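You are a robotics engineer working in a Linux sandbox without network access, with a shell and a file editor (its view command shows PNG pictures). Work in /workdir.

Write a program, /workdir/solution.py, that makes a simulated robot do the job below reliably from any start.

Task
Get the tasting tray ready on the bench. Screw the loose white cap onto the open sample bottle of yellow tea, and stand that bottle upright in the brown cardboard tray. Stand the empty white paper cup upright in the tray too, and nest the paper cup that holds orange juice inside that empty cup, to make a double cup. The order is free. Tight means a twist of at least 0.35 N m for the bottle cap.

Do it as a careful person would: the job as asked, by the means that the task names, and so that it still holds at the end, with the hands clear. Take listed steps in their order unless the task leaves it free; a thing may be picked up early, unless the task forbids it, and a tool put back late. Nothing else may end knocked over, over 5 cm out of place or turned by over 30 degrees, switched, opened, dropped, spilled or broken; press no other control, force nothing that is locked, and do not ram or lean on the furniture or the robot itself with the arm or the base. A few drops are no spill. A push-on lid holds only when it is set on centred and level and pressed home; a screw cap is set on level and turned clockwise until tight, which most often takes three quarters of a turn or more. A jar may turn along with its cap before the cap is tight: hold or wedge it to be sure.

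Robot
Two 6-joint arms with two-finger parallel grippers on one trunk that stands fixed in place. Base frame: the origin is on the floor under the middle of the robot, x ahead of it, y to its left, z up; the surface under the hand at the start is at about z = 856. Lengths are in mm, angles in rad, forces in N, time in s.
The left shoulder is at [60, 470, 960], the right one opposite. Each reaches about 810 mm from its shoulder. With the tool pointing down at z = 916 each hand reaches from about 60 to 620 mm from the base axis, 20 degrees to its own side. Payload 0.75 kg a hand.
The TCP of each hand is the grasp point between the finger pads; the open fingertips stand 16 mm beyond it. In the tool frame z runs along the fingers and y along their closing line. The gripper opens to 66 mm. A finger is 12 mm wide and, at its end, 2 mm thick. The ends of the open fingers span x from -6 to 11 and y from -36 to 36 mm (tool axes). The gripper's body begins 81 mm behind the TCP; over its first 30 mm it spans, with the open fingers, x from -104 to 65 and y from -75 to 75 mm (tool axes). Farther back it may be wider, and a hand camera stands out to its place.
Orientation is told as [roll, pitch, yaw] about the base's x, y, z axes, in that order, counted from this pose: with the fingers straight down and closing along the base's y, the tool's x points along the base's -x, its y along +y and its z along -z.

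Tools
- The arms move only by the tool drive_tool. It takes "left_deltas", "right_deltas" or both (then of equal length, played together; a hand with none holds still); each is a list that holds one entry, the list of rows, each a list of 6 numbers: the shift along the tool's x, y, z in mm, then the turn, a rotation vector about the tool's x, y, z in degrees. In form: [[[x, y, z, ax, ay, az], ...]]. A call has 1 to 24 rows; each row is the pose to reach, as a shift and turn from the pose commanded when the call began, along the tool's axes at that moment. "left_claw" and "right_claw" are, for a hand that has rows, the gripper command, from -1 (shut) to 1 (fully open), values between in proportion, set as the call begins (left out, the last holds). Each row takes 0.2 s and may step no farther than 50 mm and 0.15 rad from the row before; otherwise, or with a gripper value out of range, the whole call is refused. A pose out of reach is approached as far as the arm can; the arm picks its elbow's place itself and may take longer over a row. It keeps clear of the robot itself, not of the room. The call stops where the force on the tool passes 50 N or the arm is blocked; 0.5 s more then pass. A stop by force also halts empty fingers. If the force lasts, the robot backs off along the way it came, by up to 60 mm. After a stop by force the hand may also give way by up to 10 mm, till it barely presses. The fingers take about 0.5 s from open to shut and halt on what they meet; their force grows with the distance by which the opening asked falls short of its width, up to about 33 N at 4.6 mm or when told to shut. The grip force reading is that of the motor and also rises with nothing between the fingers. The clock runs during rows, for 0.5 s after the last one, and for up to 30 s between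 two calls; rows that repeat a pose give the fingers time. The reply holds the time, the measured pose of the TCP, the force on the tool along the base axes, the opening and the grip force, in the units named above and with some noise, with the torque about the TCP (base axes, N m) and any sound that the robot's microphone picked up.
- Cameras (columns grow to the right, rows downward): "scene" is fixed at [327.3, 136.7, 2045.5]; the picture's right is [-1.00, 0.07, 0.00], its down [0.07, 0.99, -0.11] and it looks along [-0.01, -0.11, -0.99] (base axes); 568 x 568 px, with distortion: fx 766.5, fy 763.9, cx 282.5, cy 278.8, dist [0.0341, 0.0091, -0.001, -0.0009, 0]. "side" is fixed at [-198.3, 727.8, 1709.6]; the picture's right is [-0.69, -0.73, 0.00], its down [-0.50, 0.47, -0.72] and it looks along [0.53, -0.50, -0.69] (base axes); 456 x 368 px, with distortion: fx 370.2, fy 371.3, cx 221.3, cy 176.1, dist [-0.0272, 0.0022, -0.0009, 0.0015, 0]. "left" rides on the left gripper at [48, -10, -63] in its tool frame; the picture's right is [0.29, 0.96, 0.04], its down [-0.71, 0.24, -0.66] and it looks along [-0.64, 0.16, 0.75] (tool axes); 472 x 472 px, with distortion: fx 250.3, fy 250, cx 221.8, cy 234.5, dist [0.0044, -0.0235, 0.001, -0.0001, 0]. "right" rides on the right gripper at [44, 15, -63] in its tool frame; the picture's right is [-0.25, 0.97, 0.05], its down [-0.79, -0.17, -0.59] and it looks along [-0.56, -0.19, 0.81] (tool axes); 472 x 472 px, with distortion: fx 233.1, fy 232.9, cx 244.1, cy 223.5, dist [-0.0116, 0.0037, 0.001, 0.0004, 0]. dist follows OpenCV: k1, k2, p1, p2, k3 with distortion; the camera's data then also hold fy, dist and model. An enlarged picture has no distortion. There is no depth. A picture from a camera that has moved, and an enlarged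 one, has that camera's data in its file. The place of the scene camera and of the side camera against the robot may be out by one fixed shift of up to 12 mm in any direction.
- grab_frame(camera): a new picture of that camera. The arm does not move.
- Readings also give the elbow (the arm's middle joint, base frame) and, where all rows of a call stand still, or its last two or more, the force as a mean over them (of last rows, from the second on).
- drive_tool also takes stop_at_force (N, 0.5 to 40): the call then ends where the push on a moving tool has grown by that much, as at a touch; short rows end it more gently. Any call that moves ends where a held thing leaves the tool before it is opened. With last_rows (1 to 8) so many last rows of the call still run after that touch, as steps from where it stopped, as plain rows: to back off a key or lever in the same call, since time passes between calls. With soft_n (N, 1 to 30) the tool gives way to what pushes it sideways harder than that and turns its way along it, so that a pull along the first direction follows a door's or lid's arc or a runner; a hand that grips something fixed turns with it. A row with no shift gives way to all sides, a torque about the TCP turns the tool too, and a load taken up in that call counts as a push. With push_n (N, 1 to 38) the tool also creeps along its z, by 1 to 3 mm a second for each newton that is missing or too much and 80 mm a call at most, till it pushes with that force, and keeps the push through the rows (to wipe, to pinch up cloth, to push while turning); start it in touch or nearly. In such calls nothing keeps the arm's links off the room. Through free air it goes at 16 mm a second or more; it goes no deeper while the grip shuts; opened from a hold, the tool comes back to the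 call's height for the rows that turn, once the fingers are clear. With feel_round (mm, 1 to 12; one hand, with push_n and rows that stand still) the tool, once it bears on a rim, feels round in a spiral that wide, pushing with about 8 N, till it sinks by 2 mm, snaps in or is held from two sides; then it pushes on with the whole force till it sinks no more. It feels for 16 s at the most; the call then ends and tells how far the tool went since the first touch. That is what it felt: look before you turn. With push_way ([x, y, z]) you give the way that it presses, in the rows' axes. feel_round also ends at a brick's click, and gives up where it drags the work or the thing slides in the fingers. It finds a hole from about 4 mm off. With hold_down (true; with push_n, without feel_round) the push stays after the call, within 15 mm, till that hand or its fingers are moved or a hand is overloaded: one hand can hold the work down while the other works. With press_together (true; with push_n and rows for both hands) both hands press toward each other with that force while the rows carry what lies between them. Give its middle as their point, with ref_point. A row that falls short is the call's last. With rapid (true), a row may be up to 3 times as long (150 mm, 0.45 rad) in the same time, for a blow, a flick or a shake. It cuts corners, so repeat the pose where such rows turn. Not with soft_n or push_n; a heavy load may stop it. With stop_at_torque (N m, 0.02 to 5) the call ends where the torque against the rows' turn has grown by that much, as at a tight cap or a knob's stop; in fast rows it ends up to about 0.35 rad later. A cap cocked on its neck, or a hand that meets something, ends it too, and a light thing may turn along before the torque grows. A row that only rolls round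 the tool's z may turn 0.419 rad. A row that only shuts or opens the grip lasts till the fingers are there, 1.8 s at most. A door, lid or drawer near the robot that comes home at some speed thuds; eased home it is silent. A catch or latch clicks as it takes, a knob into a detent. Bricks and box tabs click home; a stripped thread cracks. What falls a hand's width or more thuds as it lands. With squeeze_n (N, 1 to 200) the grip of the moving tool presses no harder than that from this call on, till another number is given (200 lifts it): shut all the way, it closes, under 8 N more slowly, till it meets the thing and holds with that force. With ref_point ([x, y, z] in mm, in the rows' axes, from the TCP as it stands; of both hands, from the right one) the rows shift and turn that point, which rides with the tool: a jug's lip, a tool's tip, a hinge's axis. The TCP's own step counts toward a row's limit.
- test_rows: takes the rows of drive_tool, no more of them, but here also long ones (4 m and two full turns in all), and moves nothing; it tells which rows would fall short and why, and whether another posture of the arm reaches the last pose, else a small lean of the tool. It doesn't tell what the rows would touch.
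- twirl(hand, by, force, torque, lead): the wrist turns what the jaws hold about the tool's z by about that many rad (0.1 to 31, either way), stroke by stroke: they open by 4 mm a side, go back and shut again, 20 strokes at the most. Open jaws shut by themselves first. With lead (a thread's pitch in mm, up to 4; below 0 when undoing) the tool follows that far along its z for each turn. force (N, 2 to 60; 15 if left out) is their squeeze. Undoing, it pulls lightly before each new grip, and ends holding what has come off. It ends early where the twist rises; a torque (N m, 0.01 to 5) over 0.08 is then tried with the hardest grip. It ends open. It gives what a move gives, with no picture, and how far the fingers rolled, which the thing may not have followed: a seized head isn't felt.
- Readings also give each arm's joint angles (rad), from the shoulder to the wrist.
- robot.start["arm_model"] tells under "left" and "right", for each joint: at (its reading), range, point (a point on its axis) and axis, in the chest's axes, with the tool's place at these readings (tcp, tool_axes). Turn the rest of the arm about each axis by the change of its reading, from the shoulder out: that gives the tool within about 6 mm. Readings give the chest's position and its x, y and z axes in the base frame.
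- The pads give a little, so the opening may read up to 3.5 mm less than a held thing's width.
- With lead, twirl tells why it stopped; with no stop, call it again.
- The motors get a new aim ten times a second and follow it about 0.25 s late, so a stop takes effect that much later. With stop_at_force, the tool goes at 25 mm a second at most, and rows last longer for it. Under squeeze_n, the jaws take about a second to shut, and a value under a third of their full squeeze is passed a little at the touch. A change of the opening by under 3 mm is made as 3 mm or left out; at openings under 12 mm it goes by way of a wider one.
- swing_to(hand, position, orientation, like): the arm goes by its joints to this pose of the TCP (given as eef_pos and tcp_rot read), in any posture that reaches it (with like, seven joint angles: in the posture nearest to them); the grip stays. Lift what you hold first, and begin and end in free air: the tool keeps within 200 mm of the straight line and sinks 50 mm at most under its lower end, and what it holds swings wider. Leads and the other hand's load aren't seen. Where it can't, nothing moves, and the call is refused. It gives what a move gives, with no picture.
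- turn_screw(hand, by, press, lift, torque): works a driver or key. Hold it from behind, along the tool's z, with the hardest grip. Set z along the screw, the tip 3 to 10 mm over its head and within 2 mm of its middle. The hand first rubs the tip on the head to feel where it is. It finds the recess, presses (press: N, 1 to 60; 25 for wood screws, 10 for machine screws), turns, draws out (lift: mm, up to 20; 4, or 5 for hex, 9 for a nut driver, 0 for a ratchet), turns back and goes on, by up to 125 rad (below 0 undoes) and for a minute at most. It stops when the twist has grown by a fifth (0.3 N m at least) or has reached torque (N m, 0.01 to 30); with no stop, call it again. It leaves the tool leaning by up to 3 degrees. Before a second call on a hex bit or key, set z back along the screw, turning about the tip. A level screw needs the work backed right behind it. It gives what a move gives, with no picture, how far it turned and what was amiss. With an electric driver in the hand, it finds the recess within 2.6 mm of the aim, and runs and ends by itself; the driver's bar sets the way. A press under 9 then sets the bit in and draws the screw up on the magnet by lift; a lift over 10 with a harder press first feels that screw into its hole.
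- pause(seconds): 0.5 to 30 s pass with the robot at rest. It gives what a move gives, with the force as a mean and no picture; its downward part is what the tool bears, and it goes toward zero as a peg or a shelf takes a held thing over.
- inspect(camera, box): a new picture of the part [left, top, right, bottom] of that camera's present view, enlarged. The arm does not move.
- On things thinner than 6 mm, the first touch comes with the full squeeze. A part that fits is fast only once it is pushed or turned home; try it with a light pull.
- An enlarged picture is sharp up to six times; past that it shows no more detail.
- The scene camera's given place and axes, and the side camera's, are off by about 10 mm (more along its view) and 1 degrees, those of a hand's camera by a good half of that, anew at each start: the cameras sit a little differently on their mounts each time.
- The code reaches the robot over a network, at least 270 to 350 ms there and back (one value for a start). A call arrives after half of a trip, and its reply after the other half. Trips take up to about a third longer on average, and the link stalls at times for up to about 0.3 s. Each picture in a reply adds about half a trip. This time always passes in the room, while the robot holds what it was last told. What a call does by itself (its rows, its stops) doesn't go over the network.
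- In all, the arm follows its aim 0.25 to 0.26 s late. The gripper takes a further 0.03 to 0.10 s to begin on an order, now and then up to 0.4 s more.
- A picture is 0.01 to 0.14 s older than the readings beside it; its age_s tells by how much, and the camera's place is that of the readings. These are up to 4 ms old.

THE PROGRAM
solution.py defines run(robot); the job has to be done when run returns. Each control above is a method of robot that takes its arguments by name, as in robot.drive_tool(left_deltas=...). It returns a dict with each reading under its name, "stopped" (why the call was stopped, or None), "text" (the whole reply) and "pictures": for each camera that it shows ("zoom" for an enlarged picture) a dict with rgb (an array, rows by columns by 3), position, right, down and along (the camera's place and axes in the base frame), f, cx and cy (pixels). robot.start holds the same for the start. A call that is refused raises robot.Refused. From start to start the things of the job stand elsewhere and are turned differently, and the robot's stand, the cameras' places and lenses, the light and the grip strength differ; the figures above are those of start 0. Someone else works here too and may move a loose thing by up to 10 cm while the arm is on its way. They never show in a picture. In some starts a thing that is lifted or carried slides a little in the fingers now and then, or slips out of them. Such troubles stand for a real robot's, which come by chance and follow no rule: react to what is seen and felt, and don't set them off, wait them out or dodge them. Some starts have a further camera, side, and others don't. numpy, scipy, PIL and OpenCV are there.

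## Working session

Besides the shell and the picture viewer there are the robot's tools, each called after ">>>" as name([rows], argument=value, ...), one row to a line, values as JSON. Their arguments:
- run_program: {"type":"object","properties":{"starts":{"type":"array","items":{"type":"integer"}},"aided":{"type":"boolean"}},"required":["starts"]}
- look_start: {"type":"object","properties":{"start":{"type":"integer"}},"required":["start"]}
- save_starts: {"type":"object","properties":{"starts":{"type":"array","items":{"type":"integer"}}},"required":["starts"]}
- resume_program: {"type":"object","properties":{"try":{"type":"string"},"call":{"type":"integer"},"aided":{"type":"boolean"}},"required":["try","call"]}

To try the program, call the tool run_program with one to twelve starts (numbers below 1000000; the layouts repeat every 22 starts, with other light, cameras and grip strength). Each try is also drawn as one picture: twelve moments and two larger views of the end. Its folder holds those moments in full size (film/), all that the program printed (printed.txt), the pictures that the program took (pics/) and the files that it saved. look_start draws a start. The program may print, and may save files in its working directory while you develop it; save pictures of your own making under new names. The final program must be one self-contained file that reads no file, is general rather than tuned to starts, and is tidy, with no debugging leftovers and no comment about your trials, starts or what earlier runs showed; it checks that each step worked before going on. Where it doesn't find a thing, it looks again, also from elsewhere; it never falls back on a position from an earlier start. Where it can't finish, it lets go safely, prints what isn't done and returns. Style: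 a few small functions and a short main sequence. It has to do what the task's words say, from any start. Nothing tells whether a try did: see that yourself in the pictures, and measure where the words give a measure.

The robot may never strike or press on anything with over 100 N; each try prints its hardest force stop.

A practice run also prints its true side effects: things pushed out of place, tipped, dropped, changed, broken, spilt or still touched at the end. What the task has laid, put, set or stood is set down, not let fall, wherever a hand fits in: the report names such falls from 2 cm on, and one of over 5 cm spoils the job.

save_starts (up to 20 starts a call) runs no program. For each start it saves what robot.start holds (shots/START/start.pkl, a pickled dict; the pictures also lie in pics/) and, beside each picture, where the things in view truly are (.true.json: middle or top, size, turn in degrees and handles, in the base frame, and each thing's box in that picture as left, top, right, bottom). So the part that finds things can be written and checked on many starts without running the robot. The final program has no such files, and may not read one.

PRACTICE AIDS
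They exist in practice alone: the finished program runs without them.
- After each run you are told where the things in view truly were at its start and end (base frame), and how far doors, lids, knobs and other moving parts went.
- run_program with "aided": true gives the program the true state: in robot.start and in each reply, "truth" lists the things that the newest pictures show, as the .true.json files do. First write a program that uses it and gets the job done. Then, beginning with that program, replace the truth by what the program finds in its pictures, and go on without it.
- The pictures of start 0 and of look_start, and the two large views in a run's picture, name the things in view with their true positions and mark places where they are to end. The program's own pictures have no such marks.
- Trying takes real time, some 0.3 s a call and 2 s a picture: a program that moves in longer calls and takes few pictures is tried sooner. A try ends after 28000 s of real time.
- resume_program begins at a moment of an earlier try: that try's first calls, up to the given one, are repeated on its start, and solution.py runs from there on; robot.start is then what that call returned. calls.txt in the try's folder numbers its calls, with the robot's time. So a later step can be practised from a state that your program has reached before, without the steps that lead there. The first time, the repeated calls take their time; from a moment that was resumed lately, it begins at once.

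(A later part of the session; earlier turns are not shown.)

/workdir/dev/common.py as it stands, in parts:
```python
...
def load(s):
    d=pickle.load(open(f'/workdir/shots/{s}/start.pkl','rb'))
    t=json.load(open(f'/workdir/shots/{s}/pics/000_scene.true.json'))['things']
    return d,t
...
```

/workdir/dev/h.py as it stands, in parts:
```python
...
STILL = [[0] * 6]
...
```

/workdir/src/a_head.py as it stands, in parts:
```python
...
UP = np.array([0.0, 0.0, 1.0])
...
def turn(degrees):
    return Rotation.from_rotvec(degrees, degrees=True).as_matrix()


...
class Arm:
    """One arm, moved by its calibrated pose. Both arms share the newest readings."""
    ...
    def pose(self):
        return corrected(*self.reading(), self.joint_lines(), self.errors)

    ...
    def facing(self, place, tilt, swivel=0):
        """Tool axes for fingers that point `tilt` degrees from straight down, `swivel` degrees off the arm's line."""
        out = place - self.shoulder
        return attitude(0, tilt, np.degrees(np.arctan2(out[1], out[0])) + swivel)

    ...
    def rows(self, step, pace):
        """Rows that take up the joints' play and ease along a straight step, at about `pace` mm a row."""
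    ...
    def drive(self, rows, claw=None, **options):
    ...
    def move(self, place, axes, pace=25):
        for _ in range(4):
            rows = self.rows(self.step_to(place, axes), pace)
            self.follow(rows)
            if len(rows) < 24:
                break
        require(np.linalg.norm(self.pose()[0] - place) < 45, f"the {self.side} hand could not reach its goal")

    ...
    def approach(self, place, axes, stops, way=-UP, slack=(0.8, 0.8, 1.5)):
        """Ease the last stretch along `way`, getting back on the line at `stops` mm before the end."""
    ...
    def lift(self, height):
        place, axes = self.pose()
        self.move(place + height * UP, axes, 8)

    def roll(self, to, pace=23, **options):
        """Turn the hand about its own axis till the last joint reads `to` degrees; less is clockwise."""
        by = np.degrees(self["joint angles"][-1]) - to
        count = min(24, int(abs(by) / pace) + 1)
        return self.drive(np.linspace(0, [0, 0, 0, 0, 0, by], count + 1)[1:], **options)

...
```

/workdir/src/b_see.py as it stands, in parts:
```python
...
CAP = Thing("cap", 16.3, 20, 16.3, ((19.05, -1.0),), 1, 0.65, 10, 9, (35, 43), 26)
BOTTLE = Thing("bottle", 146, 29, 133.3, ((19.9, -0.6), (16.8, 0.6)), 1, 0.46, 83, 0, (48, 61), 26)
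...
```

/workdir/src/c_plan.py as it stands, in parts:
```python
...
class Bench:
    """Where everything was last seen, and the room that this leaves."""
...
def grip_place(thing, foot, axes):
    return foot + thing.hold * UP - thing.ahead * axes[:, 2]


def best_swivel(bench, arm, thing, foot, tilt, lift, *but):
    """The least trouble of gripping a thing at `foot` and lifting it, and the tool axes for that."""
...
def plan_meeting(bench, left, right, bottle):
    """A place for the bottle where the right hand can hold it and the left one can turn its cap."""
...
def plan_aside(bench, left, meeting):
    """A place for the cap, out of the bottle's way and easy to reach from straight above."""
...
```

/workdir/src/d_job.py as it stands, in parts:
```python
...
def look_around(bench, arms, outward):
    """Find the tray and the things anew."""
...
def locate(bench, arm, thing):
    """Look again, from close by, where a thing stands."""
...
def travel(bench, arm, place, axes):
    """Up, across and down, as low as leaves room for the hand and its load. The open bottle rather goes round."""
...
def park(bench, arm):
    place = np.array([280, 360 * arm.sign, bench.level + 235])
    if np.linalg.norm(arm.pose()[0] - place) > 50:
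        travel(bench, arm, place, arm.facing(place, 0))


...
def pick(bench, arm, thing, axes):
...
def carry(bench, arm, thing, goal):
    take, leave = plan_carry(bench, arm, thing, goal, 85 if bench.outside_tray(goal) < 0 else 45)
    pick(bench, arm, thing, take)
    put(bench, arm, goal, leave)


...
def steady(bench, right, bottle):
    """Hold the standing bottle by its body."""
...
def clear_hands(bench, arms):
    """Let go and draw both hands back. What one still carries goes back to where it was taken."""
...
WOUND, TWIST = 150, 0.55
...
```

```bash
cd /workdir; cat src/b_see.py src/c_plan.py; cat src/z_dev.py
```

```text
@dataclass(frozen=True)
class Thing:
    """A round thing. It is seen by a level circle `mark` above its foot."""
    name: str
    height: float
    radius: float
    mark: float
    edges: tuple  # (radius, weight); where `power` is 1, a weight above 0 means brighter outside
    power: int
    sure: float  # the least vote for its circle
    hold: float  # the height at which it is gripped
    ahead: float  # how far beyond the TCP the fingers grip it
    widths: tuple  # the least and the greatest opening of a hand that holds it
    squeeze: float


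TRAY_FLOOR, TRAY_RIM, NESTED = 4.5, 56.0, 25.0
CAP = Thing("cap", 16.3, 20, 16.3, ((19.05, -1.0),), 1, 0.65, 10, 9, (35, 43), 26)
BOTTLE = Thing("bottle", 146, 29, 133.3, ((19.9, -0.6), (16.8, 0.6)), 1, 0.46, 83, 0, (48, 61), 26)
CAPPED = replace(BOTTLE, name="capped bottle", height=150, mark=150, edges=((19.05, 1.0),), power=2)
EMPTY = Thing("empty cup", 66.5, 29.5, 66.5, ((29.0, 1.0),), 2, 0.36, 61, 0, (34, 61), 5.5)
JUICE = replace(EMPTY, name="juice cup", hold=68)  # the fingertips must end well over the outer cup's rim
DOUBLE = replace(EMPTY, name="double cup", height=EMPTY.height + NESTED, mark=EMPTY.mark + NESTED)
WORK_MIDDLE, WORK_REACH = np.array([420.0, 0.0, 0.0]), (230, 470)


def level_grid(middle, reach, step):
    x, y = (np.arange(-r, r + step / 2, step) for r in np.broadcast_to(reach, 2))
    return np.stack(np.meshgrid(x, y, 0, indexing="ij"), -1)[:, :, 0] + middle


def flatten(view, grid):
    """The view's colours at the grid's points, the bench's grey being 1, and where they can be seen."""
    bright = view.rgb[::4, ::4].reshape(-1, 3)
    grey = np.median(bright[bright.min(1) > 0.6 * np.percentile(bright.min(1), 80)], axis=0)
    colours = cv2.remap(view.rgb.astype(np.float32), view.pixels(grid), None, cv2.INTER_CUBIC) / np.float32(grey)
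    clear = cv2.erode(((view.rgb / grey).max(2) > 0.42).astype(np.uint8), np.ones((5, 5)), borderValue=0)
    return colours, cv2.remap(clear, view.pixels(grid), None, cv2.INTER_NEAREST).astype(np.float32)


def edge_field(view, grid):
    """The ways in which the whiteness rises, as complex numbers of a length up to 1, and where they can be seen."""
    colours, seen = flatten(view, grid)
    dx, dy = np.gradient(cv2.GaussianBlur(colours.min(2), (0, 0), 0.8))
    slope = (dx + 1j * dy) * seen
    grain = 2.5 * np.median(np.abs(slope[seen > 0])) if seen.any() else 1
    return slope / np.hypot(np.abs(slope), grain + 1e-4), seen


def circle_votes(views, thing, grid):
    """For each point of a level grid, how well the views show the thing's circle round it, from 0 to 1."""
    step = grid[1, 0, 0] - grid[0, 0, 0]
    out = level_grid(0, step * np.ceil((thing.edges[0][0] + 4) / step), step) @ [1, 1j, 0]
    bands = [np.exp(-0.5 * ((np.abs(out) - radius) / max(0.6 * step, 0.5)) ** 2) for radius, _ in thing.edges]
    pattern = sum(w * band / band.sum() for band, (_, w) in zip(bands, thing.edges)) * np.exp(1j * thing.power * np.angle(out))
    fields, sight = 0, 0
    for view in views:
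        field, seen = edge_field(view, grid)
        ray = view.place - grid
        weight = np.float32(np.clip(ray[..., 2] / np.linalg.norm(ray, axis=2) ** 2 * 300, 0, 1) ** 2)
        fields, sight = fields + weight * field ** thing.power, sight + weight * seen

    def gather(image, kernel):
        return cv2.filter2D(np.float32(image), -1, np.float32(kernel), borderType=cv2.BORDER_CONSTANT)

    votes = gather(fields.real, pattern.real) + gather(fields.imag, pattern.imag)
    return votes / np.maximum(gather(sight, bands[0] / bands[0].sum()), 0.6 + 0.012 * len(views))


def best_circle(views, thing, middle, reach, step, rises=(0,)):
    """The middle of the best circle near `middle`, at one of the given rises above it, and its vote."""
    found = []
    for rise in rises:
        grid = level_grid(middle + rise * UP, np.add(reach, thing.edges[0][0] + 3), step)
        votes = circle_votes(views, thing, grid)
        votes[(np.abs(grid - middle)[..., :2] > reach).any(2)] = -1
        found.append((grid[np.unravel_index(votes.argmax(), votes.shape)], votes.max()))
    return max(found, key=lambda item: item[1])


def holds_juice(views, rim):
    """Whether the views into a cup show orange."""
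    orange, sight = 0, 1e-6
    for view in views:
        colours, seen = flatten(view, level_grid(rim - 12 * UP, 14, 2))
        weight = seen * unit(view.place - rim)[2] ** 4
        orange += (weight * (colours[..., 2] < 0.5 * colours[..., 0])).sum()
        sight += weight.sum()
    return orange / sight > 0.15


def find(bench, views, thing, middle, reach, sure):
    """The foot of the thing, if it stands within `reach` of `middle`."""
    grid = bench.ground(level_grid(middle, np.add(reach, thing.radius + 3), 1.25)) + thing.mark * UP
    votes = circle_votes(views, thing, grid) * (np.abs(grid - middle)[..., :2] <= reach).all(2)
    for other in set(bench.feet) & {BOTTLE, CAPPED} - {thing}:  # the bottle's body is as round as a cup's rim
        votes[np.linalg.norm((grid - bench.feet[other]) * LEVEL, axis=2) < 30] = 0
    for _ in range(3):
        peak = grid[np.unravel_index(votes.argmax(), votes.shape)]
        votes[np.linalg.norm(grid - peak, axis=2) < 30] = 0
        mark, vote = best_circle(views, thing, peak, 3, 0.5)
        note("find", thing.name, mark, "vote %.2f" % vote, "views", len(views))
        if vote > sure and (thing is BOTTLE or holds_juice(views, mark) == (thing in (JUICE, DOUBLE))):
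            return mark - thing.mark * UP
        if votes.max() < sure / 2:
            break
    return None


def brownness(views, grid):
    """For each point on the bench, how brown most views show it, both there and at rim height above it."""
    browns = [np.zeros(grid.shape[:2])] * 2
    for view in views:
        colours, seen = map(np.array, zip(*(flatten(view, grid + rise * UP) for rise in (2, TRAY_RIM - 2))))
        red, green, blue = np.moveaxis(colours, -1, 0)
        brown = np.minimum(red - blue, 2.5 * (red - green)) / np.maximum(red, 0.1)
        browns.append(np.where(seen.all(0), brown.min(0), np.nan))
    return np.nanmedian(browns, axis=0)


def find_tray(views, level):
    """The tray's middle, its two level axes and its half sizes along them."""
    grid = level_grid(WORK_MIDDLE + level * UP, (320, 420), 2)
    brown = brownness(views, grid)
    mask = cv2.morphologyEx(np.uint8(brown > 0.5 * np.percentile(brown, 98)), cv2.MORPH_OPEN, np.ones((5, 5)))
    _, pieces, figures, middles = cv2.connectedComponentsWithStats(mask)  # what stands in the tray cuts it up
    areas = np.r_[0, figures[1:, cv2.CC_STAT_AREA]]
    belongs = (areas > 450) & (np.linalg.norm(middles - middles[areas.argmax()], axis=1) < 100)
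    require(belongs.any(), "the tray was not found")
    middle, size, yaw = cv2.minAreaRect(np.float32(grid[belongs[pieces], :2]))
    require(110 < min(size) and max(size) < 290, "the tray was not found")
    return np.r_[middle, level], turn(yaw * UP)[:, :2], np.divide(size, 2)


def find_front(views, level):
    """The bench's front edge, as the slope and offset of x over y."""
    grid = level_grid(np.array([290, 50, level]), (170, 300), 2)
    fields, seen = map(np.array, zip(*(edge_field(view, grid) for view in views)))
    strength = (fields ** 2).real.sum(0) / (seen.sum(0) + 2)
    x, y = grid[:, 0, 0], grid[0, :, 1]

    def vote(line):
        rows = np.searchsorted(x, np.polyval(line, y)).clip(0, len(x) - 1)
        return np.percentile(strength[rows, np.arange(len(y))], 35)

    return max(product(np.arange(-0.25, 0.25, 0.006), x), key=vote)


# The open hand in slices across the tool's z: z, least x, greatest x, half width along y.
HAND_SLICES = [(16, -6, 6, 39), (-10, -11, 11, 46), (-35, -17, 17, 53), (-60, -21, 21, 58), (-60, 20, 58, 28),
               (-75, 20, 70, 28), (-81, -18, 18, 77), (-100, -104, 0, 28), (-140, -104, 30, 30), (-200, -30, 30, 35)]
HAND = np.array([(x, y, z) for z, low, high, half in HAND_SLICES
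                 for x in np.linspace(low, high, 4) for y in np.linspace(-half, half, 7)])
SWIVELS = np.arange(-90, 91, 15)
STEADY_HEIGHT, STEADY_TILT, STEADY_RUN = 90.0, 83.0, 65.0  # how the right hand comes to the bottle's body


class Feet(dict):
    def __missing__(self, thing):
        raise Unfinished(f"the {thing.name} was not found")


class Bench:
    """Where everything was last seen, and the room that this leaves."""

    def __init__(self):
        self.level, self.front, self.tray, self.feet, self.tight = ROUGH_BENCH, None, None, Feet(), False

    def outside_tray(self, points):
        middle, axes, half = self.tray
        beyond = np.abs((points - middle) @ axes) - half
        return np.linalg.norm(np.maximum(beyond, 0), axis=-1) + np.minimum(beyond.max(-1), 0)

    def ground(self, points):
        """The points of the bench or the tray's floor under these points."""
        return points * LEVEL + (self.level + TRAY_FLOOR * (self.outside_tray(points) < 0))[..., None] * UP

    def in_tray(self, thing):
        return thing in self.feet and self.outside_tray(self.feet[thing]) < -22

    def gap(self, points, *but):
        """How far the points keep from the tray's walls and from the things, `but` for some."""
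        gaps = [np.maximum(np.abs(self.outside_tray(points)) - 3, points[..., 2] - self.level - TRAY_RIM - 5)]
        for thing, foot in self.feet.items():
            if thing not in but:
                off = points - foot
                gaps.append(np.maximum(np.hypot(off[..., 0], off[..., 1]) - thing.radius, off[..., 2] - thing.height))
        return np.min(gaps)

    def trouble(self, arm, place, axes, *but, bend=1):
        return arm.strain(place, axes, bend) + excess(14, self.gap(place + HAND @ axes.T, *but), 4)

    def free_spots(self, thing):
        """Places on the bench, in front of the left arm, where the thing has room to stand."""
        spots = level_grid(np.array([360, 150, self.level]), (140, 230), 10).reshape(-1, 3)
        room = np.minimum(spots[:, 0] - np.polyval(self.front, spots[:, 1]) - 8, self.outside_tray(spots))
        spots = [spot for spot in spots[room > thing.radius + 18] if self.gap(spot, thing, CAP) > thing.radius + 15]
        require(spots, f"there is no room for the {thing.name}")
        return spots


def grip_place(thing, foot, axes):
    return foot + thing.hold * UP - thing.ahead * axes[:, 2]


def best_swivel(bench, arm, thing, foot, tilt, lift, *but):
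    """The least trouble of gripping a thing at `foot` and lifting it, and the tool axes for that."""
    def trouble(swivel):
        axes = arm.facing(foot, tilt, swivel)
        place = grip_place(thing, foot, axes)
        return bench.trouble(arm, place, axes, thing, *but) + arm.strain(place + lift * UP, axes) + abs(swivel) / 90

    swivel = min(SWIVELS, key=trouble)
    return trouble(swivel), arm.facing(foot, tilt, swivel)


def plan_carry(bench, arm, thing, goal, lift, *but):
    """Tool axes for taking a thing and for setting it down, with one tilt, so that it stays upright."""
    plans = []
    for tilt in range(0, 51, 5):
        (first, take), (second, leave) = (best_swivel(bench, arm, thing, foot, tilt, lift, *skip)
                                          for foot, skip in ((bench.feet[thing], ()), (goal, but)))
        plans.append((first + second + abs(tilt - 15) / 30, take, leave, tilt))
    note("plan", thing.name, [(round(p[0], 1), p[3]) for p in sorted(plans, key=lambda p: p[0])[:1]])
    return min(plans, key=lambda plan: plan[0])[1:3]


def plan_tray(bench, left, right):
    """Places in the tray for the cups and for the bottle: apart, and each as near its arm as may be."""
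    spots = level_grid(bench.tray[0] + TRAY_FLOOR * UP, 90, 4).reshape(-1, 3)
    cups, bottles = (np.array([bench.feet[thing] for thing in things if bench.in_tray(thing)] or
                              spots[bench.outside_tray(spots) < -margin])
                     for things, margin in (((EMPTY, DOUBLE), 48), ((CAPPED,), 48)))
    far = [np.linalg.norm((places - arm.shoulder) * LEVEL, axis=1) for places, arm in ((cups, right), (bottles, left))]
    crowded = excess(90, np.linalg.norm(cups[:, None] - bottles, axis=2), 0.5)
    cost = excess(far[0], 520, 30)[:, None] + excess(far[1], 520, 30) + crowded
    i, j = np.unravel_index(cost.argmin(), cost.shape)
    return cups[i], bottles[j]


def plan_steady(bench, right, foot):
    """The least trouble of sliding the right hand round a bottle at `foot`, and the tool axes for that."""
    def trouble(axes):
        return max(bench.trouble(right, foot + STEADY_HEIGHT * UP - back * axes[:, 2], axes, BOTTLE, CAPPED, CAP, bend=-1)
                   for back in (0, STEADY_RUN / 2, STEADY_RUN))

    choices = [(trouble(axes) + abs(swivel) / 40, axes)
               for swivel in (0, -15, -30) for axes in [right.facing(foot, STEADY_TILT, swivel)]]
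    return min(choices, key=lambda choice: choice[0])


def plan_meeting(bench, left, right, bottle):
    """A place for the bottle where the right hand can hold it and the left one can turn its cap."""
    def trouble(spot):
        above = left.strain(spot + 200 * UP, FINGERS_DOWN)
        cap_in_way = CAP in bench.feet and np.linalg.norm(spot - bench.feet[CAP]) < 110
        way = np.linalg.norm(spot - bench.feet[bottle])
        return plan_steady(bench, right, spot)[0] + above + 0.7 * cap_in_way + way / 300 + 0.5 * (way > 0)

    spot = min(bench.free_spots(bottle) + [bench.feet[bottle]], key=trouble)
    note("meeting", spot, "%.1f" % trouble(spot))
    return spot


def plan_aside(bench, left, meeting):
    """A place for the cap, out of the bottle's way and easy to reach from straight above."""
    def trouble(spot):
        near = min(np.linalg.norm(spot - meeting), np.linalg.norm(spot - bench.feet[BOTTLE]) + 30)
        way = np.linalg.norm(spot - bench.feet[CAP])
        return (left.strain(spot + 200 * UP, FINGERS_DOWN) + excess(135, near, 10) +
                excess(70, bench.outside_tray(spot), 10) + way / 300)

    return min(bench.free_spots(CAP), key=trouble)


import pickle as _pk, time as _tm
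np.set_printoptions(suppress=True, precision=1, linewidth=200)
class _Proxy:
    def __init__(s, r):
        s._r = r; s.seen = set(); s.start = r.start; s.Refused = r.Refused; s.log = [('start', {}, r.start)]; s.f = open('trace.txt', 'w')
    def __getattr__(s, n):
        def f(**kw):
            rep = getattr(s._r, n)(**kw); s.log.append((n, kw, dict(rep)))
            h = kw.get('hand') or ('left' if 'left_deltas' in kw else 'right' if 'right_deltas' in kw else None)
            a = {k: ((len(v[0]), np.array(v[0][-1])) if k.endswith('deltas') else np.round(v, 2) if isinstance(v, (float, list)) else v) for k, v in kw.items()}
            line = f"{len(s.log) - 1} {rep.get('time', '')} {n} " + ' '.join(f'{k}={v[0]}x{v[1]}' if k.endswith('deltas') else f'{k}={v}' for k, v in a.items()).replace('_deltas=', ' ')
            if h and h + '_force' in rep: line += f" -> {rep[h + '_eef_pos']} F{rep[h + '_force']} Tz{rep[h + '_wrist_torque'][2]} w{rep[h + '_grip_width']} g{rep[h + '_grip_force']}"
            if n not in ('grab_frame', 'inspect'):
                line += ''.join(' !! ' + l for l in rep['text'].split('\n') if not l.startswith(('time', 'left_', 'right_', 'chest', 'left joints', 'right joints')))
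                if rep.get('stopped'): line += ' STOP ' + str(rep['stopped'])
            print(line, file=s.f, flush=True)
            for x in (rep.get('truth') or []) if n == 'grab_frame' else []:
                if x['name'] in ('tea sample bottle', 'paper tasting cup', 'cardboard delivery tray') or (x['name'] == 'bottle cap' and x['centre'][1] < 420 and x['centre'][0] < 560):
                    t = f"   T {x['name'].split()[-1]} {[int(c) for c in x['centre']]} yaw {x.get('yaw')} tilt {x.get('tilt')} foot {x['foot_top_z'][0]}"
                    if t not in s.seen: s.seen.add(t); print(t, file=s.f, flush=True)
            return rep
        return f
def note(*a):
    print('   #', *a, file=_P.f, flush=True)
def _wrap(name):
    g = getattr(Arm, name)
    def f(self, place, *a, **k):
        r = g(self, place, *a, **k); note(name, 'err', self.pose()[0] - place, 'q', self['joint angles'][4:]); return r
    setattr(Arm, name, f)
_wrap('move'); _wrap('nudge')
def _say(name):
    g = globals()[name]
    def f(*a, **k):
        note('==', name, *[x.name for x in a if isinstance(x, Thing)])
        if isinstance(a[0], Bench): _B[len(_P.log) - 1] = dict(a[0].__dict__, feet={t.name: f for t, f in a[0].feet.items()})
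        return g(*a, **k)
    globals()[name] = f
for _n in ('pick', 'lower', 'travel', 'steady', 'seat_cap', 'screw_down', 'leave_bottle', 'clear_hands', 'look_around'): _say(_n)
_run = run; _B = {}
def run(robot):
    global _P
    _P = _Proxy(robot)
    try: _run(_P)
    finally: _pk.dump(_P.log, open('log.pkl', 'wb')); _pk.dump(_B, open('bench.pkl', 'wb'))
```

```bash
cd /workdir; cat dev/b.sh dev/x.sh dev/h.py dev/ed.py; cat dev/t39.py; cat dev/e19.py; cat dev/sum.py; cat dev/tr.sh; ls; ls runs 2>/dev/null | tail -30
```

```text
cd /workdir; cat src/[a-z]_*.py > solution.py; python -c "exec(open('solution.py').read())"
# x.sh experiment.py : build a dev program
cd /workdir; cat src/[a-y]_*.py dev/h.py dev/$1 src/z_dev.py > solution.py; python -c "exec(open('solution.py').read())"
def mv(arm, place, axes, pace=20):
    r = arm.move(place, axes, pace)
    here, now = arm.pose()
    note('err', here - place, Rotation.from_matrix(now @ axes.T).as_rotvec(degrees=True))
    return r
def tr(robot, cam='scene'):
    t = robot.grab_frame(camera=cam)['truth']
    for x in t:
        if x['name'] in ('tea sample bottle', 'paper tasting cup') or (x['name'] == 'bottle cap' and x['centre'][1] < 420 and x['centre'][0] < 600): note(x['name'], *[f'{k}={v}' for k, v in x.items() if k not in ('box', 'name', 'size')])
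    return t
STILL = [[0] * 6]
def begin(robot):
    readings = dict(robot.start)
    left, right = arms = [Arm(robot, s, readings) for s in ("left", "right")]
    views = survey(arms); calibrate(arms, views); np.save('err.npy', [a.errors for a in arms])
    cap, s = best_circle(views[::2], CAP, np.r_[WORK_MIDDLE, ROUGH_BENCH + CAP.height], WORK_REACH, 2, (-8, 0, 8))
    cap, s = best_circle(views[::2], CAP, cap, 8, .5, np.arange(-7, 8)); bench = cap[2] - CAP.height
    ring, s = best_circle(views[::2], BOTTLE, np.r_[WORK_MIDDLE, bench + BOTTLE.height], WORK_REACH, 1.25)
    ring, s = best_circle(views[::2], BOTTLE, ring, 4, .5, np.arange(-3, 4))
    note(cap, ring, bench)
    return left, right, views, cap, ring, bench
def again(robot, run):
    import pickle
    L = pickle.load(open(f'/workdir/runs/{run}/log.pkl', 'rb')); robot.start = {**L[0][2], **robot.start}
    readings = dict(robot.start); readings.update(robot.pause(seconds=.5))
    arms = [Arm(robot, s, readings) for s in ("left", "right")]
    for a, e in zip(arms, np.load(f'/workdir/runs/{run}/err.npy')): a.errors = e
    np.save('err.npy', [a.errors for a in arms]); robot.log[0] = ('start', {}, robot.start)
    return arms
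def bench_at(run, n):
    import pickle
    B = pickle.load(open(f'/workdir/runs/{run}/bench.pkl', 'rb')); d = dict(B[max(k for k in B if k <= n)])
    names = {t.name: t for t in globals().values() if isinstance(t, Thing)}
    bench = Bench(); feet = d.pop('feet'); bench.__dict__.update(d); bench.feet.update({names[k]: v for k, v in feet.items()})
    return bench
def which(robot, pattern):
    import pickle, glob
    for d in sorted(glob.glob(f'/workdir/runs/{pattern}')):
        for line in open(d + '/trace.txt'):
            w = line.split()
            if len(w) > 2 and w[1] == str(robot.start['time']):
                r = pickle.load(open(d + '/log.pkl', 'rb'))[int(w[0])][2]
                if np.allclose(r['left_eef_pos'] + r['right_eef_pos'], list(robot.start['left_eef_pos']) + list(robot.start['right_eef_pos']), atol=3):
                    run = d.split('/')[-1]; return again(robot, run), bench_at(run, int(w[0]) + 1 - 0)
def sub(f,a,b):
    f='/workdir/src/'+{'a':'a_head','b':'b_see','c':'c_plan','d':'d_job','z':'z_dev'}[f]+'.py'
    s=open(f).read(); assert s.count(a)==1,(f,a,s.count(a)); open(f,'w').write(s.replace(a,b))
exec(open('/workdir/dev/rp.py').read())
def look(v,left,r):
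    left.readings=v.rd; p,R=left.pose(); flat=level_grid(0,26,0.5)
    return edge_field(v,p+(flat+(CAP.ahead-3)*UP)@R.T)[0]*(np.linalg.norm(flat,axis=2)<r)
def cc(a,b): return np.vdot(a,b).real/np.linalg.norm(a)/np.linalg.norm(b)
tiles=[]
for run in runs(*map(int,sys.argv[1:])):
    L,arms,V=replay(run); left=arms[0]
    push=[i for i,(n,k,r) in enumerate(L) if k.get('push_n')==6]
    if not push: continue
    held=[v for v in V if v.arm is left and v.n<push[0] and 35<v.rd['left_grip_width']<43]
    s=''
    for v in [v for v in V if v.arm is left and v.n>push[0]][:len(push)]:
        left.readings=v.rd; p,R=left.pose()
        c=min([x for x in v.truth if x['name']=='bottle cap'],key=lambda x:np.linalg.norm(x['centre']-p))
        s+=f" | t{c['tilt']:2d} "+' '.join('%.2f'%cc(look(held[-1],left,r)**k,look(v,left,r)**k) for r,k in((18,1),(20,1),(20,2),(22,2)))
        if c['tilt']>9: tiles.append(np.vstack([cv2.resize(x.rgb[160:310,160:310],None,fx=1.5,fy=1.5) for x in(held[-1],v)]))
    print(run[-3:],s)
cv2.imwrite('/workdir/dev/v.png',np.hstack(tiles)[...,::-1])
def run(robot):
    (left,right),bench=which(robot,'041_*')
    tried(screw_down,left,grip_place(CAP,bench.feet[BOTTLE]+(CAPPED.height-CAP.height)*UP,left.pose()[1]))
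import sys,glob,re
# sum.py run [starts] : short account of each try
for d in sorted(glob.glob(f'/workdir/runs/{int(sys.argv[1]):03d}_*'),key=lambda s:int(s.split('start')[1])):
    if sys.argv[2:] and d.split('start')[1] not in sys.argv[2:]: continue
    out=[]; n=0; last={}; tz=None
    for l in open(d+'/trace.txt'):
        l=re.sub(r' +',' ',l.rstrip()).replace('[ ','[').replace(' ]',']')
        if l[:1].isdigit():
            n=l.split()[0]
            f=re.search(r' F\[(.*?)\]',l)
            if f:
                F=sum(float(x)**2 for x in f[1].split(','))**.5
                if F>38: out.append(f'F{F:.0f}@{n}')
            if '0. 2.5]' in l: out.append('t'+re.search(r'Tz(\S+)',l)[1])
            for m in l.split(' STOP ')[0].split(' !! ')[1:]:
                if 'torque grew' in m: out.append('stop'+re.search(r'row (\d+)',m)[1])
                elif 'it sank and bears' in m: pass
                elif 'since the first touch' in m: out.append('felt'+m.split(':')[1])
                else: out.append(f'!!{n}:{m[:110]}')
        elif l.startswith(' # =='):
            w=l[6:]
            if w not in('travel','clear_hands'): out.append(f'|{n} {w}')
        elif l.startswith(' # TROUBLE'): out.append(f'**{n} {l[11:]}**')
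        elif l.startswith(' # find') and l.endswith('views 1'):
            v=float(re.search(r'vote (\S+)',l)[1])
            if v<.55: out.append(f'v{v}@{n}')
        elif l.startswith(' T'):
            m=re.match(r' T (\w+) \[(.*)\] yaw (\S+) tilt (\S+)',l)
            if m[1]=='tray':
                if 'tray' in last and last['tray']!=m[2]: out.append(f'TRAY[{m[2]}]{m[3]}@{n}')
                last['tray']=m[2]
            elif float(m[4])>5: out.append(f'{m[1]}^{m[4]}@{n}')
    print(d.split('/')[-1],' '.join(out))
# tr.sh run start from to
awk -v a=$3 -v b=${4:-9999} '/^[0-9]/{n=$1} n>=a&&n<=b' /workdir/runs/$(printf %03d $1)_start$2/trace.txt | sed 's/drive_tool //; s/  */ /g; s/\[ /[/g; s/ \]/]/g; s/grab_frame camera=/pic /; s/, / /g'
dev
pics
runs
shots
solution.py
src
start0
039_start80
039_start82
039_start83
039_start84
039_start85
039_start87
040_start35
040_start38
040_start41
040_start43
040_start44
040_start48
040_start63
040_start87
041_start100
041_start101
041_start102
041_start103
041_start104
041_start105
041_start106
041_start107
041_start108
041_start109
041_start110
041_start111
042_start111
043_start102
044_start105
045_start111
```

```bash
cd /workdir; cat dev/t37.py; cat dev/rp.py; python dev/t37.py 39 41
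```

```text
exec(open('/workdir/dev/rp.py').read())
import re
out=[]
for run in runs(*map(int,sys.argv[1:])):
    L,arms,V=replay(run); left=arms[0]
    push=[i for i,(n,k,r) in enumerate(L) if k.get('push_n')==6]
    if not push: continue
    def T(v):
        left.readings=v.rd; p,R=left.pose()
        c=min([x for x in v.truth if x['name']=='bottle cap'],key=lambda x:np.linalg.norm(x['centre']-p)); b=[x for x in v.truth if x['name']=='tea sample bottle']
        return p,R,c,b[0] if b else None
    before=[v for v in V if v.arm is left and v.n<push[0]]; after=[v for v in V if v.arm is left and v.n>push[0]]
    p,R,c,b=T(before[-1]); seq=' '.join(f"{T(v)[0][2]-p[2]:.0f}t{T(v)[2]['tilt']}" for v in after[:len(push)])
    last=max(i for i,(n,k,r) in enumerate(L) if k.get('left_deltas')==[[[0,0,0,0,0,2.5]]*2] or k.get('push_n')==4); e=T([v for v in after if v.n>last][0])
    print(run[-12:],'cap-bottle(tool)',(R.T@np.subtract(c['centre'],b['centre']))[:2],'base',np.subtract(c['centre'],b['centre'])[:2],'hand lean',np.degrees(R[2,:2]),'t',c['tilt'],b['tilt'],'|',seq,'| end %.1f'%(e[0][2]-p[2]),e[3] and e[2]['centre'][2]-e[3]['centre'][2],e[2]['tilt'])
    out.append((run,before[-3:],after[:len(push)]))
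import sys,time; sys.path.insert(0,'/workdir/dev')
from common import *
np.set_printoptions(suppress=True,precision=1,linewidth=200)
def note(*a): pass
for _f in sorted(glob.glob('/workdir/src/[a-y]_*.py')): exec(compile(open(_f).read(),_f,'exec'))
class Fake:
    def __init__(s,L): s.start=L[0][2]
def truth(run):
    st=int(run.rstrip('/').split('start')[1])%22; T={}
    for s in (st,st+22):
        for f in glob.glob(f'/workdir/shots/{s}/pics/*scene.true.json'): T={**things(json.load(open(f))),**T}
    if 'cap' not in T: T['cap']=dict(centre=[269,252,871],foot_top_z=[862,879])
    return T
def replay(run,fresh=False):
    L=pickle.load(open(run+'/log.pkl','rb')); rd=dict(L[0][2]); arms=[Arm(Fake(L),s,rd) for s in('left','right')]; V=[]
    for i,(n,k,r) in enumerate(L):
        if 'left_eef_pos' in r: rd.update(r)
        if n in('grab_frame','inspect') and k['camera'] in('left','right'):
            v=View(arms[k['camera']=='right'],list(r['pictures'].values())[0]); v.n=i; v.rd=dict(rd); v.truth=r.get('truth'); V.append(v)
    n=2*len(SURVEY)
    if fresh or not os.path.exists(run+'/err.npy'):
        t=time.time(); k=calibrate(arms,V[:n]); print(run,'matches',k,'%.1fs'%(time.time()-t)); np.save(run+'/err.npy',[a.errors for a in arms])
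    for a,e in zip(arms,np.load(run+'/err.npy')): a.errors=e
    for v in V: v.correct(v.arm.errors)
    return L,arms,V
def runs(*ns): return [f for n in ns for f in sorted(glob.glob(f'/workdir/runs/{n:03d}_*'),key=lambda s:int(s.split('start')[1]))]
/039_start68 cap-bottle(tool) [0.3 0.5] base [-1.  0.] hand lean [ 0.4 -0.3] t 0 0 | -14t1 | end -13.7 68.0 1
/039_start79 cap-bottle(tool) [-2.5  1.4] base [-1.  1.] hand lean [-0.9  0.4] t 1 0 | -17t0 | end -19.1 69.0 1
/039_start80 cap-bottle(tool) [-0.7  0.2] base [0. 0.] hand lean [-0.5  0.1] t 1 0 | -5t5 -11t19 | end -11.7 68.0 0
/039_start82 cap-bottle(tool) [1.1 0.9] base [ 0. -2.] hand lean [-0.6  0.4] t 1 0 | -1t0 -11t0 | end -14.0 69.0 2
/039_start83 cap-bottle(tool) [-2.3  0.2] base [0. 1.] hand lean [-0.9  0.3] t 0 0 | -15t1 | end -17.6 69.0 0
/039_start84 cap-bottle(tool) [1.5 0.3] base [ 0. -1.] hand lean [ 0.4 -0.1] t 0 0 | -15t1 | end -17.5 68.0 1
/039_start85 cap-bottle(tool) [-0.  -1.2] base [0. 1.] hand lean [ 0.6 -0.6] t 1 0 | -5t3 -14t4 | end -17.8 68.0 1
/039_start87 cap-bottle(tool) [-1.6  0.5] base [0. 1.] hand lean [-0.4  0.5] t 1 0 | -13t0 | end -15.8 69.0 0
041_start100 cap-bottle(tool) [-1.4 -0.1] base [0. 1.] hand lean [-0.3 -0. ] t 0 0 | -1t1 -11t1 | end -14.6 68.0 1
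041_start102 cap-bottle(tool) [2.4 0.8] base [ 0. -3.] hand lean [-0.3  0.2] t 2 0 | -1t1 -9t20 | end -15.2 68.0 1
041_start103 cap-bottle(tool) [ 3.3 -1.8] base [ 3. -3.] hand lean [-0.4 -0. ] t 0 0 | 0t0 -10t1 | end -15.7 69.0 1
041_start104 cap-bottle(tool) [0.5 1.2] base [-1.  0.] hand lean [0.5 0.2] t 1 0 | -3t2 -13t0 | end -12.1 68.0 1
041_start105 cap-bottle(tool) [1.4 0.8] base [ 0. -2.] hand lean [-0.4  0.3] t 0 0 | -6t14 -10t22 | end -11.3 68.0 1
041_start106 cap-bottle(tool) [-1.   0.1] base [0. 0.] hand lean [-0.7  0.1] t 1 0 | -13t0 | end -16.0 69.0 0
041_start107 cap-bottle(tool) [-0.6  1.3] base [ 0. -1.] hand lean [-1.1  0.6] t 1 0 | -2t0 -10t10 | end -15.2 68.0 0
041_start108 cap-bottle(tool) [-2.7  0.6] base [-1.  2.] hand lean [-0.4  0.2] t 1 0 | -4t1 -13t1 | end -16.3 68.0 1
041_start109 cap-bottle(tool) [-0.8 -0.7] base [0. 1.] hand lean [ 0.1 -0.3] t 0 0 | -15t1 | end -18.0 68.0 1
041_start110 cap-bottle(tool) [-0.9  0.6] base [0. 0.] hand lean [-0.6  0.4] t 1 0 | -12t1 | end -12.3 68.0 0
041_start111 cap-bottle(tool) [0.8 0.4] base [ 0. -1.] hand lean [-0.1  0.2] t 0 0 | -2t1 -8t17 | end -10.1 75.0 10
```

```bash
cd /workdir; cat > dev/e20.py <<'EOF'
def run(robot):
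    import pickle
    readings, bench = dict(robot.start), Bench()
    left, right = arms = [Arm(robot, side, readings) for side in ("left", "right")]
    look_around(bench, arms, 0)
    rng=np.random.default_rng(int(abs(readings['left_eef_pos'][0])*10))
    meeting = plan_meeting(bench, left, right, BOTTLE)
    if (np.linalg.norm(meeting - bench.feet[CAP]) < 110 or best_swivel(bench, left, CAP, bench.feet[CAP], 0, 80, BOTTLE)[0] > 1.5):
        carry(bench, left, CAP, plan_aside(bench, left, meeting))
    if np.linalg.norm(meeting - bench.feet[BOTTLE]) > 0:
        carry(bench, left, BOTTLE, meeting)
    out=[]
    def state():
        t=robot.grab_frame(camera='left')['truth']; p=left.pose()[0]
        c=min([x for x in t if x['name']=='bottle cap'],key=lambda x:np.linalg.norm(x['centre']-p))
        return dict(n=len(robot.log)-1,p=p-on_rim,tilt=c['tilt'],c=c['centre'],w=float(left['grip_width']),g=float(left['grip_force']))
    def sunk(): return left.pose()[0][2] < on_rim[2] - 6
    for cycle in range(12):
        if not left.load:
            pick(bench, left, CAP, best_swivel(bench, left, CAP, bench.feet[CAP], 0, 80)[1])
            park(bench, left); steady(bench, right, BOTTLE)
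            axes = left.facing(meeting, 0, WOUND-180)
            over = grip_place(CAP, bench.feet[BOTTLE] + (BOTTLE.height + 35) * UP, axes)
            aside = 20 * axes[:, 0]
            travel(bench, left, over - aside, axes)
            one = locate(bench, left, BOTTLE)
            left.roll(WOUND, 13); left.move(over + aside, turn(180*UP)@axes, 10)
            bench.feet[BOTTLE] = (one + locate(bench, left, BOTTLE)) / 2
            left.roll(WOUND-180, 13)
            on_rim = grip_place(CAP, bench.feet[BOTTLE] + BOTTLE.height * UP, axes)
            left.drive(STILL*3,-1,squeeze_n=200)
        method='ABC'[cycle%3]
        off=turn(rng.uniform(0,360)*UP)@[rng.uniform(1,2.5),0,0]
        left.approach(on_rim+off + 6 * UP, axes, (24, 12), slack=(0.7, 0.7, 3))
        left.move(on_rim+off-2*UP,axes,3)
        S=[state()]
        left.drive(STILL*8,push_n=6 if method=='A' else 3); S.append(state())
        if not sunk():
            if method=='A':
                for r in (4,7):
                    left.drive(STILL*8,push_n=6,feel_round=r)
                    if sunk(): break
            else:
                for r in (3,4.5,6,7.5):
                    a=np.radians(np.arange(0,390,30)); rows=np.zeros((len(a)+3,6)); rows[:len(a),0]=r*np.cos(a); rows[:len(a),1]=r*np.sin(a)
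                    if method=='C': rows[:len(a),5]=-15*np.abs(np.sin(a*1.5))
                    left.drive(rows,push_n=3)
                    if sunk(): break
            S.append(dict(state(),r=r))
        if S[-1]['tilt']>4:
            left.roll(WOUND,10,push_n=4,stop_at_torque=0.4); S.append(dict(state(),ccw=1))
        out.append(dict(method=method,off=off,S=S,axes=axes)); pickle.dump(out,open('cycles.pkl','wb'))
        left.lift(on_rim[2]+35-left.pose()[0][2]); left.roll(WOUND-180,13)
        if state()['tilt']>3 or cycle%4==3: clear_hands(bench,arms)
EOF
cat > dev/t42.py <<'EOF'
import sys,glob,pickle,numpy as np
R={}
for d in sorted(glob.glob(f'/workdir/runs/{int(sys.argv[1]):03d}_*')):
    try: C=pickle.load(open(d+'/cycles.pkl','rb'))
    except Exception: continue
    for c in C:
        R.setdefault(c['method'],{}).setdefault(d.split('start')[1]+' g%.0f'%C[0]['S'][0]['g'],[]).append(','.join(f"{'r%g:'%s['r'] if 'r' in s else 'ccw' if 'ccw' in s else ''}{s['p'][2]:.0f}"+(f"t{s['tilt']}" if s['tilt']>2 else '') for s in c['S'][1:]))
for m in sorted(R):
    print(m)
    for k,v in R[m].items(): print('  ',k,' | '.join(v))
EOF
sh dev/x.sh e20.py
```

```text
(no output)
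```

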